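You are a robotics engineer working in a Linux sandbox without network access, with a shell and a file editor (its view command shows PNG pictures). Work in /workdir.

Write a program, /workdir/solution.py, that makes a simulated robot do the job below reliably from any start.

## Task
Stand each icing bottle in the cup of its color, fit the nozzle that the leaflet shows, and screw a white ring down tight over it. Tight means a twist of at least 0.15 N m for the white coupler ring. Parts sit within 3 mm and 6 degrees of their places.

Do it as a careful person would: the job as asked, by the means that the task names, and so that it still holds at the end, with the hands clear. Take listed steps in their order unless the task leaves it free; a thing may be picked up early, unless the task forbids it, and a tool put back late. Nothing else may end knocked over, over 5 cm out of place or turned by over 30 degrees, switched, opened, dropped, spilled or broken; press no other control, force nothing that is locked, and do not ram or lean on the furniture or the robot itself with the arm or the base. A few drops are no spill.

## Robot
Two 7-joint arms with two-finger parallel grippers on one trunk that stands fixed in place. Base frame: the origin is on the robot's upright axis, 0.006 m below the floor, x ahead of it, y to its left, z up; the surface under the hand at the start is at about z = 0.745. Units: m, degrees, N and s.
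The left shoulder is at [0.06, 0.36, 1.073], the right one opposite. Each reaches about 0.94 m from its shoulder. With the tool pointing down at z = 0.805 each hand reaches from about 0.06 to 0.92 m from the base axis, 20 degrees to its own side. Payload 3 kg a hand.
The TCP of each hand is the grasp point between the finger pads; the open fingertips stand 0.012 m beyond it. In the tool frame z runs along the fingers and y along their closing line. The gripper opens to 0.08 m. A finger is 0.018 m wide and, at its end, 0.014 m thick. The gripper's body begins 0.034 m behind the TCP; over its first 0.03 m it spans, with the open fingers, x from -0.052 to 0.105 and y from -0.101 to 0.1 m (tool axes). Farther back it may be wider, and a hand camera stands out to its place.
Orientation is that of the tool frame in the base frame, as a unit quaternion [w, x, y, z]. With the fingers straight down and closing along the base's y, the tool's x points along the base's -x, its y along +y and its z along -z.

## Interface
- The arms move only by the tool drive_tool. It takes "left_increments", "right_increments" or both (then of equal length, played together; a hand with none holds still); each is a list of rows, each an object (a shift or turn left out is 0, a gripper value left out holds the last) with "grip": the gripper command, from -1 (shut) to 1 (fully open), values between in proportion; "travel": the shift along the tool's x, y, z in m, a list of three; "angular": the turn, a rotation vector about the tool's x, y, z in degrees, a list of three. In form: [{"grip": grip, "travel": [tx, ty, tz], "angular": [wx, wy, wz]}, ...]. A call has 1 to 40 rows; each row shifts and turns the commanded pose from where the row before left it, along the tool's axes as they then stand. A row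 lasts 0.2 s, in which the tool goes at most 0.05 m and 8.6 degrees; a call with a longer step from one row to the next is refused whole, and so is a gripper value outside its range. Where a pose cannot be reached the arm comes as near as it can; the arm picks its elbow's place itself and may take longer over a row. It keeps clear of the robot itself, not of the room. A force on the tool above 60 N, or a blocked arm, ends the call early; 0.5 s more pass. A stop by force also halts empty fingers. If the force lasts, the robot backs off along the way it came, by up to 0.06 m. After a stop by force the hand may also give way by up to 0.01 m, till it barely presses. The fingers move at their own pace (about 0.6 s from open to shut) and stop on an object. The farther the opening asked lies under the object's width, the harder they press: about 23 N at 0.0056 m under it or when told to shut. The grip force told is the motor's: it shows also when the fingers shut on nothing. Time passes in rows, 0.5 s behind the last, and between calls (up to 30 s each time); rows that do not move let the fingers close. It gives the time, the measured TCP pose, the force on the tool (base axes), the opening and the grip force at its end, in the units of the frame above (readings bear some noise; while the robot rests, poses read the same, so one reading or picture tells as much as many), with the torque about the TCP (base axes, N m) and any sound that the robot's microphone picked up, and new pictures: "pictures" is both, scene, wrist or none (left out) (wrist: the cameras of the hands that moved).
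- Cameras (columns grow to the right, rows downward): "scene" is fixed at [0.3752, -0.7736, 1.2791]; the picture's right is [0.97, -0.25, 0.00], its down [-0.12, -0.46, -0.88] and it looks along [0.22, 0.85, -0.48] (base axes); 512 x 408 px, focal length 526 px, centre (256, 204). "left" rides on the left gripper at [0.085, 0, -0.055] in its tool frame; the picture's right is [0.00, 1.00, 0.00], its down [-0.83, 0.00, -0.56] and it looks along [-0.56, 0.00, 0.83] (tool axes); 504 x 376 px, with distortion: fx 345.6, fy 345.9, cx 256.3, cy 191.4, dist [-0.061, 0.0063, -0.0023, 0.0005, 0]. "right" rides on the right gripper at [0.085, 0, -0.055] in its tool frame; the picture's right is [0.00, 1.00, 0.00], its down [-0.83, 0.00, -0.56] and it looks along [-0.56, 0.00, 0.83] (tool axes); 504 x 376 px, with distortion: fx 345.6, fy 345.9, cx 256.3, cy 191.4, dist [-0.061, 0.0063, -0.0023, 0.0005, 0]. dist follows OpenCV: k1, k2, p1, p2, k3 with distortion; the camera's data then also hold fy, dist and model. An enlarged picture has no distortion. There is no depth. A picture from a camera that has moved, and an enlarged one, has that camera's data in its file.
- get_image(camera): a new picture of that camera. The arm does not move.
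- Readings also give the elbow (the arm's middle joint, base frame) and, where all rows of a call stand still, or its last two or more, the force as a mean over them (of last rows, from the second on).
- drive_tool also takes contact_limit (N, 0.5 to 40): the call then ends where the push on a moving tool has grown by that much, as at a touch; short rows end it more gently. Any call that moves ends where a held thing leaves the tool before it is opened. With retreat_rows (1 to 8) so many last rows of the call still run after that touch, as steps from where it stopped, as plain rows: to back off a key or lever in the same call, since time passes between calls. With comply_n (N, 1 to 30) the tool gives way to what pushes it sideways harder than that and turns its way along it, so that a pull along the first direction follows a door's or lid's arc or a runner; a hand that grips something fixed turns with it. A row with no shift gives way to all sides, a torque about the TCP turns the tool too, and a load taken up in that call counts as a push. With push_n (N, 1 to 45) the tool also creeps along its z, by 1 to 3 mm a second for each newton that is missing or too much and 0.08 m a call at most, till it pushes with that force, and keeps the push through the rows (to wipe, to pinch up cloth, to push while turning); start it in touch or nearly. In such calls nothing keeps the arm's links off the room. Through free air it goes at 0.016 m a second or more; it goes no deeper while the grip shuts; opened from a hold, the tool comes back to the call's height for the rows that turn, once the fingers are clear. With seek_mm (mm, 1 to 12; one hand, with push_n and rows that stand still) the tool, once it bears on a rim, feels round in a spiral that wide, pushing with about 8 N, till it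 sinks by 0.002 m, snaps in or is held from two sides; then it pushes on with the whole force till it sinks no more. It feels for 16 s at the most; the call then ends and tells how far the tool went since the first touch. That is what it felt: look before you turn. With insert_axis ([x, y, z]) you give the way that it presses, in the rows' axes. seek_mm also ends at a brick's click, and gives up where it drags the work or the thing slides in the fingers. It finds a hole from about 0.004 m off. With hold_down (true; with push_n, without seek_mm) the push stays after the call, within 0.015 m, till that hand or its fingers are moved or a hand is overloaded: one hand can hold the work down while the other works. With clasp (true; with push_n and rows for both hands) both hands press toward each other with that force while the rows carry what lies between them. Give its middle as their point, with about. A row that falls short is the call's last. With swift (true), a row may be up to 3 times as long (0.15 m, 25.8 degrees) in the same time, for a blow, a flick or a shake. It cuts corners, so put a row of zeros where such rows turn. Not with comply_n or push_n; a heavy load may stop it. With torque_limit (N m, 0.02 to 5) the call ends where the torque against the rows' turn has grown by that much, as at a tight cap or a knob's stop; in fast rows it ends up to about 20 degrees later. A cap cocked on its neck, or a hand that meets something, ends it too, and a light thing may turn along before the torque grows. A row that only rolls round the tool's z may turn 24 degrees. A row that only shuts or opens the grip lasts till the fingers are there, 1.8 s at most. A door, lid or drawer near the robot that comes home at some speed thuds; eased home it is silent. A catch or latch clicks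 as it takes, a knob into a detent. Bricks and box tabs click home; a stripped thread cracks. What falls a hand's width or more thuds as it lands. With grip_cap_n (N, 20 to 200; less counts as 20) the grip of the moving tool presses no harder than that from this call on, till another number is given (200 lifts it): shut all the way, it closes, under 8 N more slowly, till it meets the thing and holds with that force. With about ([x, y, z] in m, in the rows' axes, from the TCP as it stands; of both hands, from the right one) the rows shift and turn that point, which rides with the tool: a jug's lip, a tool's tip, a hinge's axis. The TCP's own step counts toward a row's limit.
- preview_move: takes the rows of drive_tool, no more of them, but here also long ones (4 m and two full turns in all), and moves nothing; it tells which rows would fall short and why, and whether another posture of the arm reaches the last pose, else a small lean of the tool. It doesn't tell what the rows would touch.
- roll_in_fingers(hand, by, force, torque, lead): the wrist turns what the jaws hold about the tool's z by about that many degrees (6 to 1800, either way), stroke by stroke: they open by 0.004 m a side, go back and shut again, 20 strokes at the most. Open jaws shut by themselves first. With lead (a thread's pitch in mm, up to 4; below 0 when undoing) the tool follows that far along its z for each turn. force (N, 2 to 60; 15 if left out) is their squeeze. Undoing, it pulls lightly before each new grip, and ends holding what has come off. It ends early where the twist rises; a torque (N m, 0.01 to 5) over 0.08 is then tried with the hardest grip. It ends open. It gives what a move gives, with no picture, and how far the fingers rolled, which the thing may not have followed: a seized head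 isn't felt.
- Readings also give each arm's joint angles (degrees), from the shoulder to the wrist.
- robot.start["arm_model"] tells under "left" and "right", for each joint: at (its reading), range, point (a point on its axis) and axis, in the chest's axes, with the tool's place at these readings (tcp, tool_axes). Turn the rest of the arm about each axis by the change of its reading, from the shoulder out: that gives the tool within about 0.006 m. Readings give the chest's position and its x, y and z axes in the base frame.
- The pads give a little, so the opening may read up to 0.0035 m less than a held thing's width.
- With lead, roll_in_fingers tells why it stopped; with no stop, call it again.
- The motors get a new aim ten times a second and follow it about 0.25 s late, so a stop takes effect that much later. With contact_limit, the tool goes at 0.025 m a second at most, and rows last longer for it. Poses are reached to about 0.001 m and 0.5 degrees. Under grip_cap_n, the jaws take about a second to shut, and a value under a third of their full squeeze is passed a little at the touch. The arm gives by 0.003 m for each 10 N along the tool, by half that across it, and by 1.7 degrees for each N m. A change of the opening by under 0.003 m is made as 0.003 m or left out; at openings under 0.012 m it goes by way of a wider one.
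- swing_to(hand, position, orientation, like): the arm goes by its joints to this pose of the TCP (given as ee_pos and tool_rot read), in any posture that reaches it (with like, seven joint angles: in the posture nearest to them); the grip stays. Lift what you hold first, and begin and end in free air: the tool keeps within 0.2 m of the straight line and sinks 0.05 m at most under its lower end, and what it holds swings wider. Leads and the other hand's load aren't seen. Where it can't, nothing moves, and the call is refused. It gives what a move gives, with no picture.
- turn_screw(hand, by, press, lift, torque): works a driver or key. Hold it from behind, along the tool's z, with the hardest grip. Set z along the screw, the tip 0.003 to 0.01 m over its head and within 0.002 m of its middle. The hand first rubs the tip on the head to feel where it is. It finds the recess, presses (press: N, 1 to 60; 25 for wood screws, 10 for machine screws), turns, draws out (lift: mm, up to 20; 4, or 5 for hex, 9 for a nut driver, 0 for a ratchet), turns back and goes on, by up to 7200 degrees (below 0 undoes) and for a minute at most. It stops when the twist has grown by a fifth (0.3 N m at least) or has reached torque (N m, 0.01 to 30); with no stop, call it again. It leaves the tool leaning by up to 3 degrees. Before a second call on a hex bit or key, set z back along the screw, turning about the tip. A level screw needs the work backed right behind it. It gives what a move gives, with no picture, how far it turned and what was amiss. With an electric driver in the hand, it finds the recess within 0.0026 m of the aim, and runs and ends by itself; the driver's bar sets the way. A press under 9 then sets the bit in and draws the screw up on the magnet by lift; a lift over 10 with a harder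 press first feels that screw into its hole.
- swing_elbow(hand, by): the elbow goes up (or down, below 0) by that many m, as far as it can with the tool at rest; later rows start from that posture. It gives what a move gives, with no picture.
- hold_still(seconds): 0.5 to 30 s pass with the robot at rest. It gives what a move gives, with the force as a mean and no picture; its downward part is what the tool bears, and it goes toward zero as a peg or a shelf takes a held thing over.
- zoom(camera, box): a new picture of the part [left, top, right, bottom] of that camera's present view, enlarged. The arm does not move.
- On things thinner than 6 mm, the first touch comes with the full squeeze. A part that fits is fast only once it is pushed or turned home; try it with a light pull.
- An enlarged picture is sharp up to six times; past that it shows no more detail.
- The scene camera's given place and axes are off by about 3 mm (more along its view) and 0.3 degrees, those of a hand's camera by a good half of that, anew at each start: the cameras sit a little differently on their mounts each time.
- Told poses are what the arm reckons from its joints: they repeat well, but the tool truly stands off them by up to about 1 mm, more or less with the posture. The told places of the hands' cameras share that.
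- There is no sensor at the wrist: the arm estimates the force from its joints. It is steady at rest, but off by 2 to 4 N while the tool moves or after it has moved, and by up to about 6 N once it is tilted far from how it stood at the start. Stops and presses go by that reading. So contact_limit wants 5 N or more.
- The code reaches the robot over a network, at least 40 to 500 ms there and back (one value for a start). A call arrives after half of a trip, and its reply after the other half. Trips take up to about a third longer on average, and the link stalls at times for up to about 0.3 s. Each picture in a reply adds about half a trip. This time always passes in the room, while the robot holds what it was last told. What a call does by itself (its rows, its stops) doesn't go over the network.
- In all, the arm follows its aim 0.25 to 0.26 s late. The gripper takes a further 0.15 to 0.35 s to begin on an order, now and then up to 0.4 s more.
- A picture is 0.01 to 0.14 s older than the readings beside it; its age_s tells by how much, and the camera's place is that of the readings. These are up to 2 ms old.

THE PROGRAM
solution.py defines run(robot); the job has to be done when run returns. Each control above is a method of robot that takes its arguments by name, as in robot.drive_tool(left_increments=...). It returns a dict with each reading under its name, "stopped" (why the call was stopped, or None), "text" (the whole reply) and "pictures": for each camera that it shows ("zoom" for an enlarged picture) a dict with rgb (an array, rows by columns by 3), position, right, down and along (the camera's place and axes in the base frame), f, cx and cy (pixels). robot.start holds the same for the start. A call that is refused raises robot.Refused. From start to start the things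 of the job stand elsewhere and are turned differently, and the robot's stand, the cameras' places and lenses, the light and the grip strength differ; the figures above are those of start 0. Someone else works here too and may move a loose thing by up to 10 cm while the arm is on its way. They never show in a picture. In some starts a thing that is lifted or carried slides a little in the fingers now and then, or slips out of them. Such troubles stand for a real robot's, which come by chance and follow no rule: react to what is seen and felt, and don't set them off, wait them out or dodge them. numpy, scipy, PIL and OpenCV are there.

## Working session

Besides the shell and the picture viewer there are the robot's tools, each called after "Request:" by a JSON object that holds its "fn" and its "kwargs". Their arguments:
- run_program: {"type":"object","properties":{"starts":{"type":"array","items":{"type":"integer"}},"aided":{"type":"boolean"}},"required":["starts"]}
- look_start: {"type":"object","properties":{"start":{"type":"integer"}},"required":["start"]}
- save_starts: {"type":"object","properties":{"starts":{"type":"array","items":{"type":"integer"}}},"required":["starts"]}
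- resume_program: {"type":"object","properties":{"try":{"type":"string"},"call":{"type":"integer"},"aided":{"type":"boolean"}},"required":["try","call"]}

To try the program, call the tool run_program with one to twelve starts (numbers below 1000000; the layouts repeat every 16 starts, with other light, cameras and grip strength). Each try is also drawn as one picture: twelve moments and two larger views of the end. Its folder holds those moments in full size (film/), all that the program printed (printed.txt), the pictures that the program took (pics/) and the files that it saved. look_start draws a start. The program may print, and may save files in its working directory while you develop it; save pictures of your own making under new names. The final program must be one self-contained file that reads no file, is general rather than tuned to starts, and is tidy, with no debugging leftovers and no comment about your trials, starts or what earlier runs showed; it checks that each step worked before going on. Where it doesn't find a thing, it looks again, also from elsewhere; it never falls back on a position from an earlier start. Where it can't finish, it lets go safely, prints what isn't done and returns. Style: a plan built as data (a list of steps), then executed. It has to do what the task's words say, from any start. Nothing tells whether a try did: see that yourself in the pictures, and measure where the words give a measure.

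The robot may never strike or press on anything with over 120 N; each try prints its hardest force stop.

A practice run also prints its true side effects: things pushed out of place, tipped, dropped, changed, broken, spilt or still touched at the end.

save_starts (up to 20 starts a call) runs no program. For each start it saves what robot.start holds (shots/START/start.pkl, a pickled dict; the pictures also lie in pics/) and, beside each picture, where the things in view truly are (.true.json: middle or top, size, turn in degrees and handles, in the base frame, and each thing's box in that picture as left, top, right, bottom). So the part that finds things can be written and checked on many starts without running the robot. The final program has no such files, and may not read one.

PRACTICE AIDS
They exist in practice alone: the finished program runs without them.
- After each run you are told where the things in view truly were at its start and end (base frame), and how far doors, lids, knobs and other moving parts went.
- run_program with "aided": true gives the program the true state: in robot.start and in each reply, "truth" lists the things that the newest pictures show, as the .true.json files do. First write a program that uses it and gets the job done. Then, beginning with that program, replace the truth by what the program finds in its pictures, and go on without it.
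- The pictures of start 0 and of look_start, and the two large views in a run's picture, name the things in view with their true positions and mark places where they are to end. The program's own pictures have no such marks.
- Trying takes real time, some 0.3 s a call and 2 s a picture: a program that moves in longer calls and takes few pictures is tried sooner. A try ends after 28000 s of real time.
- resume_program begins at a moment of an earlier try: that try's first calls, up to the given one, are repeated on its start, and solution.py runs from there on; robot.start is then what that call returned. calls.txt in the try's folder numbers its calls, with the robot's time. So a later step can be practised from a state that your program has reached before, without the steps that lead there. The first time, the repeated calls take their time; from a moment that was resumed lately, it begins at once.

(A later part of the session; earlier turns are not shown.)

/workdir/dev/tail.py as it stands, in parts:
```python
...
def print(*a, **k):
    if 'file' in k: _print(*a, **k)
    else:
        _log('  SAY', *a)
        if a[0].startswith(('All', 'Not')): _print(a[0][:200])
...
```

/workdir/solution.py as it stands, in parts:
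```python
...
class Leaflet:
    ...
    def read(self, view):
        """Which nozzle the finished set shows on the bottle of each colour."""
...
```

```bash
cd /workdir; md5sum solution.py dev/solution_062.py; python -m pyflakes solution.py; grep -n "#" solution.py | grep -v "# ---" | cut -c1-150; echo; grep -h "took" runs/062_*/printed.txt runs/065_*/printed.txt | grep -o "took [0-9.]*" | sort | sed -n '1,4p;$p'; grep -c "slipped" runs/062_*/printed.txt runs/065_*/printed.txt | grep -v ":0"; grep -l "All done" runs/062_*/printed.txt runs/065_*/printed.txt | wc -l
```

```text
9dda591517513cf5ce2d7fb8fcfa038e  solution.py
9dda591517513cf5ce2d7fb8fcfa038e  dev/solution_062.py
25:DOWN = np.diag([-1.0, 1.0, -1.0])  # tool axes with the fingers straight down
221:    match: float = 0.0    # how well the pictures bore that out
222:    seated: bool = False  # it has been put in its place, and so stands upright
223:    fast: bool = False    # it cannot leave its place
275:FINGERTIP = 12 * MM  # how far the fingertips stand beyond the tool's centre point
276:PALM = 34 * MM       # and how far behind it the gripper's body begins
277:AMPLE = 20 * MM      # a gap that is wide enough to pass at speed
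279:# Rounded boxes in the tool frame, in mm: low corner, high corner, rounding.
280:# A finger's y counts from the face of its pad.
380:        self.leaflet = leaflet  # once known, it screens what lies behind it
456:# Colours, as log(red / green) + 1j * log(blue / green).
481:# How far a fit may go: shifts (mm), turns (degrees) and size (percent).
486:JITTER = 0.4 * MM  # about how far each view is off, beside the others
624:PLATE = 4 * MM     # nominal heights over the table: the caddy's plate,
625:BOARD = 10 * MM    # the peg board
626:PEG = 18 * MM      # and its pegs
627:REACH = 0.94       # parts are not sought farther ahead than the arms get
628:# The share of its outline that the pictures have to show before a part is believed.
632:LEAD = 0.6  # the share of SURE that is worth a closer look
729:        self.lost = []     # parts that turned out not to be where they seemed
730:        self.leads = []    # what else the last views showed that might be a missing part, the likeliest first
731:        self.botched = []  # tool poses at which a grasp failed
737:    # Things that stay where they are
804:            if abs(b - a)[0] > abs(b - a)[1] or a[0] > 0.7:  # all sides but the near one may have a wall
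830:    # Loose parts
957:BRISK, GENTLE = 48 * MM, 3 * MM  # the length of a row
958:HOVER = 55 * MM                  # how far back along its axis the tool begins and ends a grasp
965:    RESTING_JOINTS = [0, -48, 0, 149, 0, 80, 0]  # the elbow straight behind the shoulder
987:    # Readings
1010:    # Reach
1052:    # Motion
1140:PAD = 7 * MM     # where the pads bear on a part, beyond the tool's centre point
1142:LEAN = 60        # the most that the tool leans
1143:DETOUR = 3       # the cost of going by way of the table
1146:RIGHTING = {'bottle': 18, 'nozzle': 27, 'ring': 35}  # let go at this tilt, a part falls on its foot
1147:RISES = {'bottle': (0, 4), 'nozzle': (0, 5, 12, 18, 22, 26), 'ring': (0, -3, 4, -7)}  # of the grasp, in mm
1149:# A way to hold a part where it is or is to be: the tool's pose, and the opening to come and go with.
1321:ENTRY = {'bottle': 20 * MM, 'nozzle': 10 * MM, 'ring': 45 * MM}  # how deep each part goes onto its seat
1322:BARREL = 25 * MM  # where a nozzle is thinner than this, it tapers
1323:IN_FINGERS = (0, 1, 10, 0, 0, 0, 5)  # what one camera can tell of a held part, in the tool's axes
1335:        self.arm = self.arms[0]  # the one at work
1336:        self.held = None         # the part in its fingers, posed in the tool's frame
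1337:        self.first_sight = None  # and how it looked when it was taken
1368:    # Looking
1454:    # Taking and setting down
1609:THREAD = 3 * MM  # nominal pitch
1610:STROKE = 290     # how far the wrist turns at a time
1611:TIGHT = 0.15     # N m
1612:READINGS = 12    # of the torque, for one measure
1613:HARDEST = 50     # N; the push stays under the force at which the robot stops
1618:    GIVE, GIVE_ACROSS, CREEP = 0.52 * MM, 0.2 * MM, 0.13 * MM  # for each newton
1622:        self.offset = np.zeros(3)  # of the aim, since the touch
1623:        self.idle = arm.force      # what the force reads in free air
1713:KINDS = ('cup', 'bottle', 'nozzle', 'ring')  # a finished stack, from the bottom up
1714:# Nominal heights over the cup's floor at which the parts are put on.
1716:RING_RUN = 8 * MM  # how far a ring screws down from there
1717:PLAY = 6 * MM      # how far off its seat's axis a part may look

took 0.18
took 0.21
took 0.24
took 0.24
took 0.58
runs/065_start346/printed.txt:1
runs/065_start347/printed.txt:3
runs/065_start362/printed.txt:4
24
python3.13: No module named pyflakes
```

View /workdir/runs/065_start362/film.png

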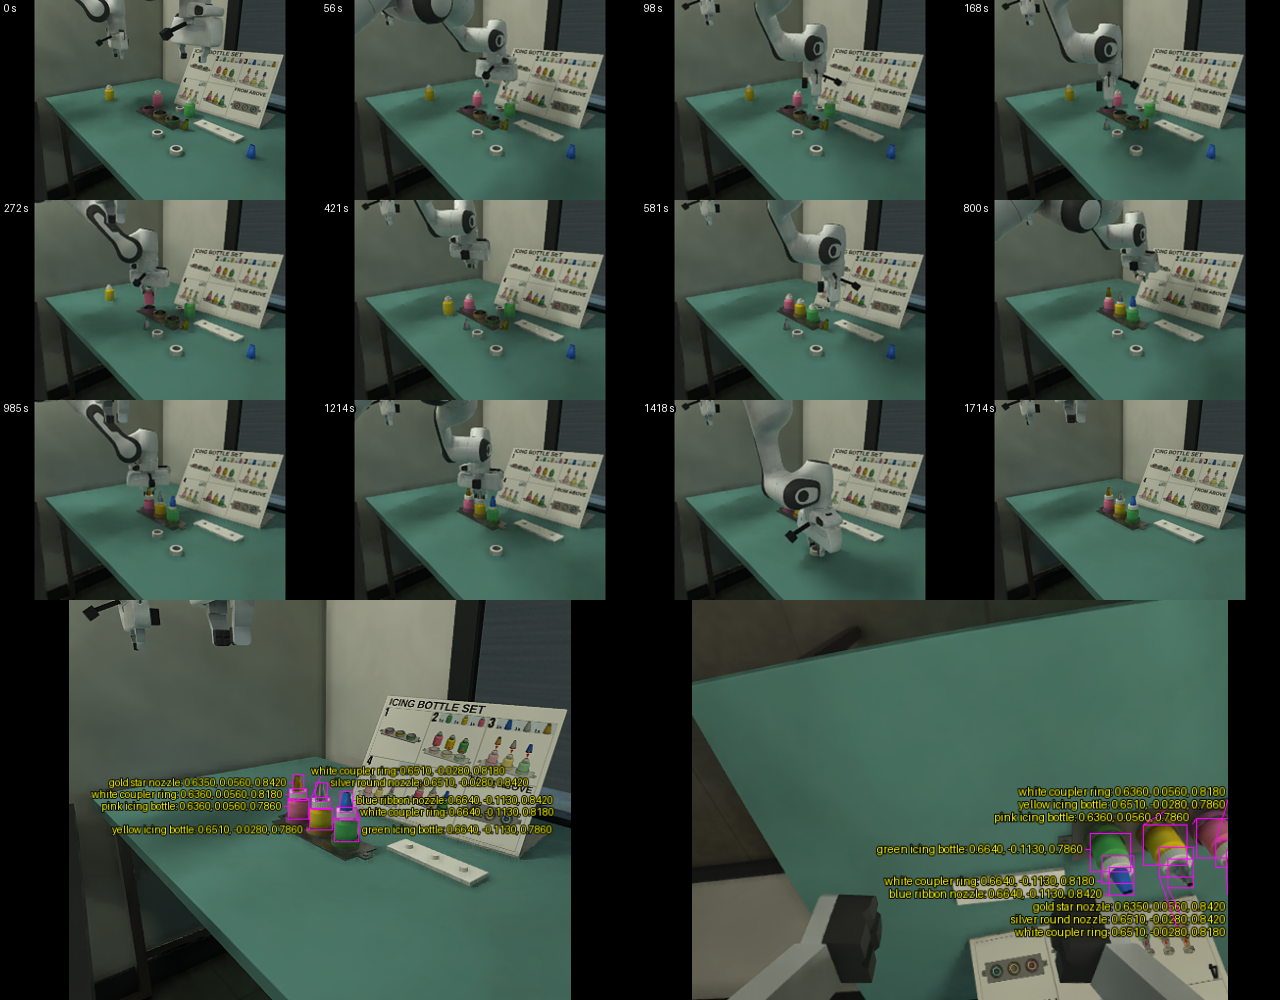

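View /workdir/runs/065_start347/film.png

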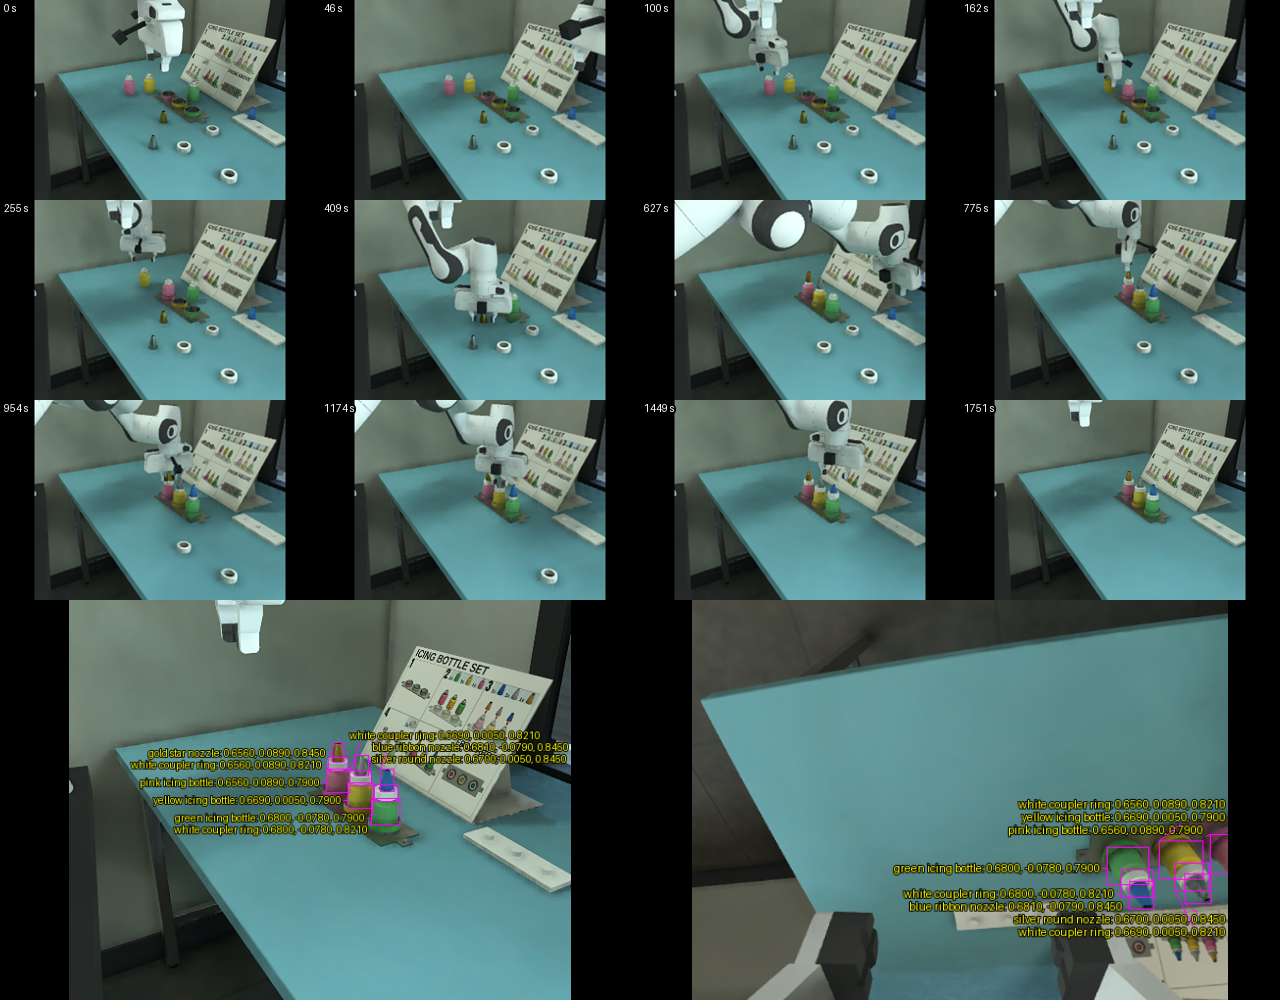

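```bash
cd /workdir; python - <<'E'
import ast, builtins, dis, types, solution
src = open('solution.py').read()
tree = ast.parse(src)
def codes(c):
    yield c
    for k in c.co_consts:
        if isinstance(k, types.CodeType): yield from codes(k)
glob = {i.argval for c in codes(compile(src, 's', 'exec')) for i in dis.get_instructions(c) if i.opname == 'LOAD_GLOBAL'}
print('undefined', sorted(n for n in glob if not hasattr(solution, n) and not hasattr(builtins, n)))
loads = {n.id for n in ast.walk(tree) if isinstance(n, ast.Name) and isinstance(n.ctx, ast.Load)} | {n.attr for n in ast.walk(tree) if isinstance(n, ast.Attribute) and isinstance(n.ctx, ast.Load)}
print('unused globals', [n for n in vars(solution) if not n.startswith('__') and n not in loads])
print('unused defs', [n.name for n in ast.walk(tree) if isinstance(n, ast.FunctionDef) and not n.name.startswith('__') and n.name not in loads])
print('file access', [n for n in ('open', 'load', 'imread', 'imwrite', 'save') if n in loads], 'truth' in src)
E
md5sum solution.py
```

```text
undefined []
unused globals ['run']
unused defs ['run']
file access ['load'] False
9dda591517513cf5ce2d7fb8fcfa038e  solution.py
```

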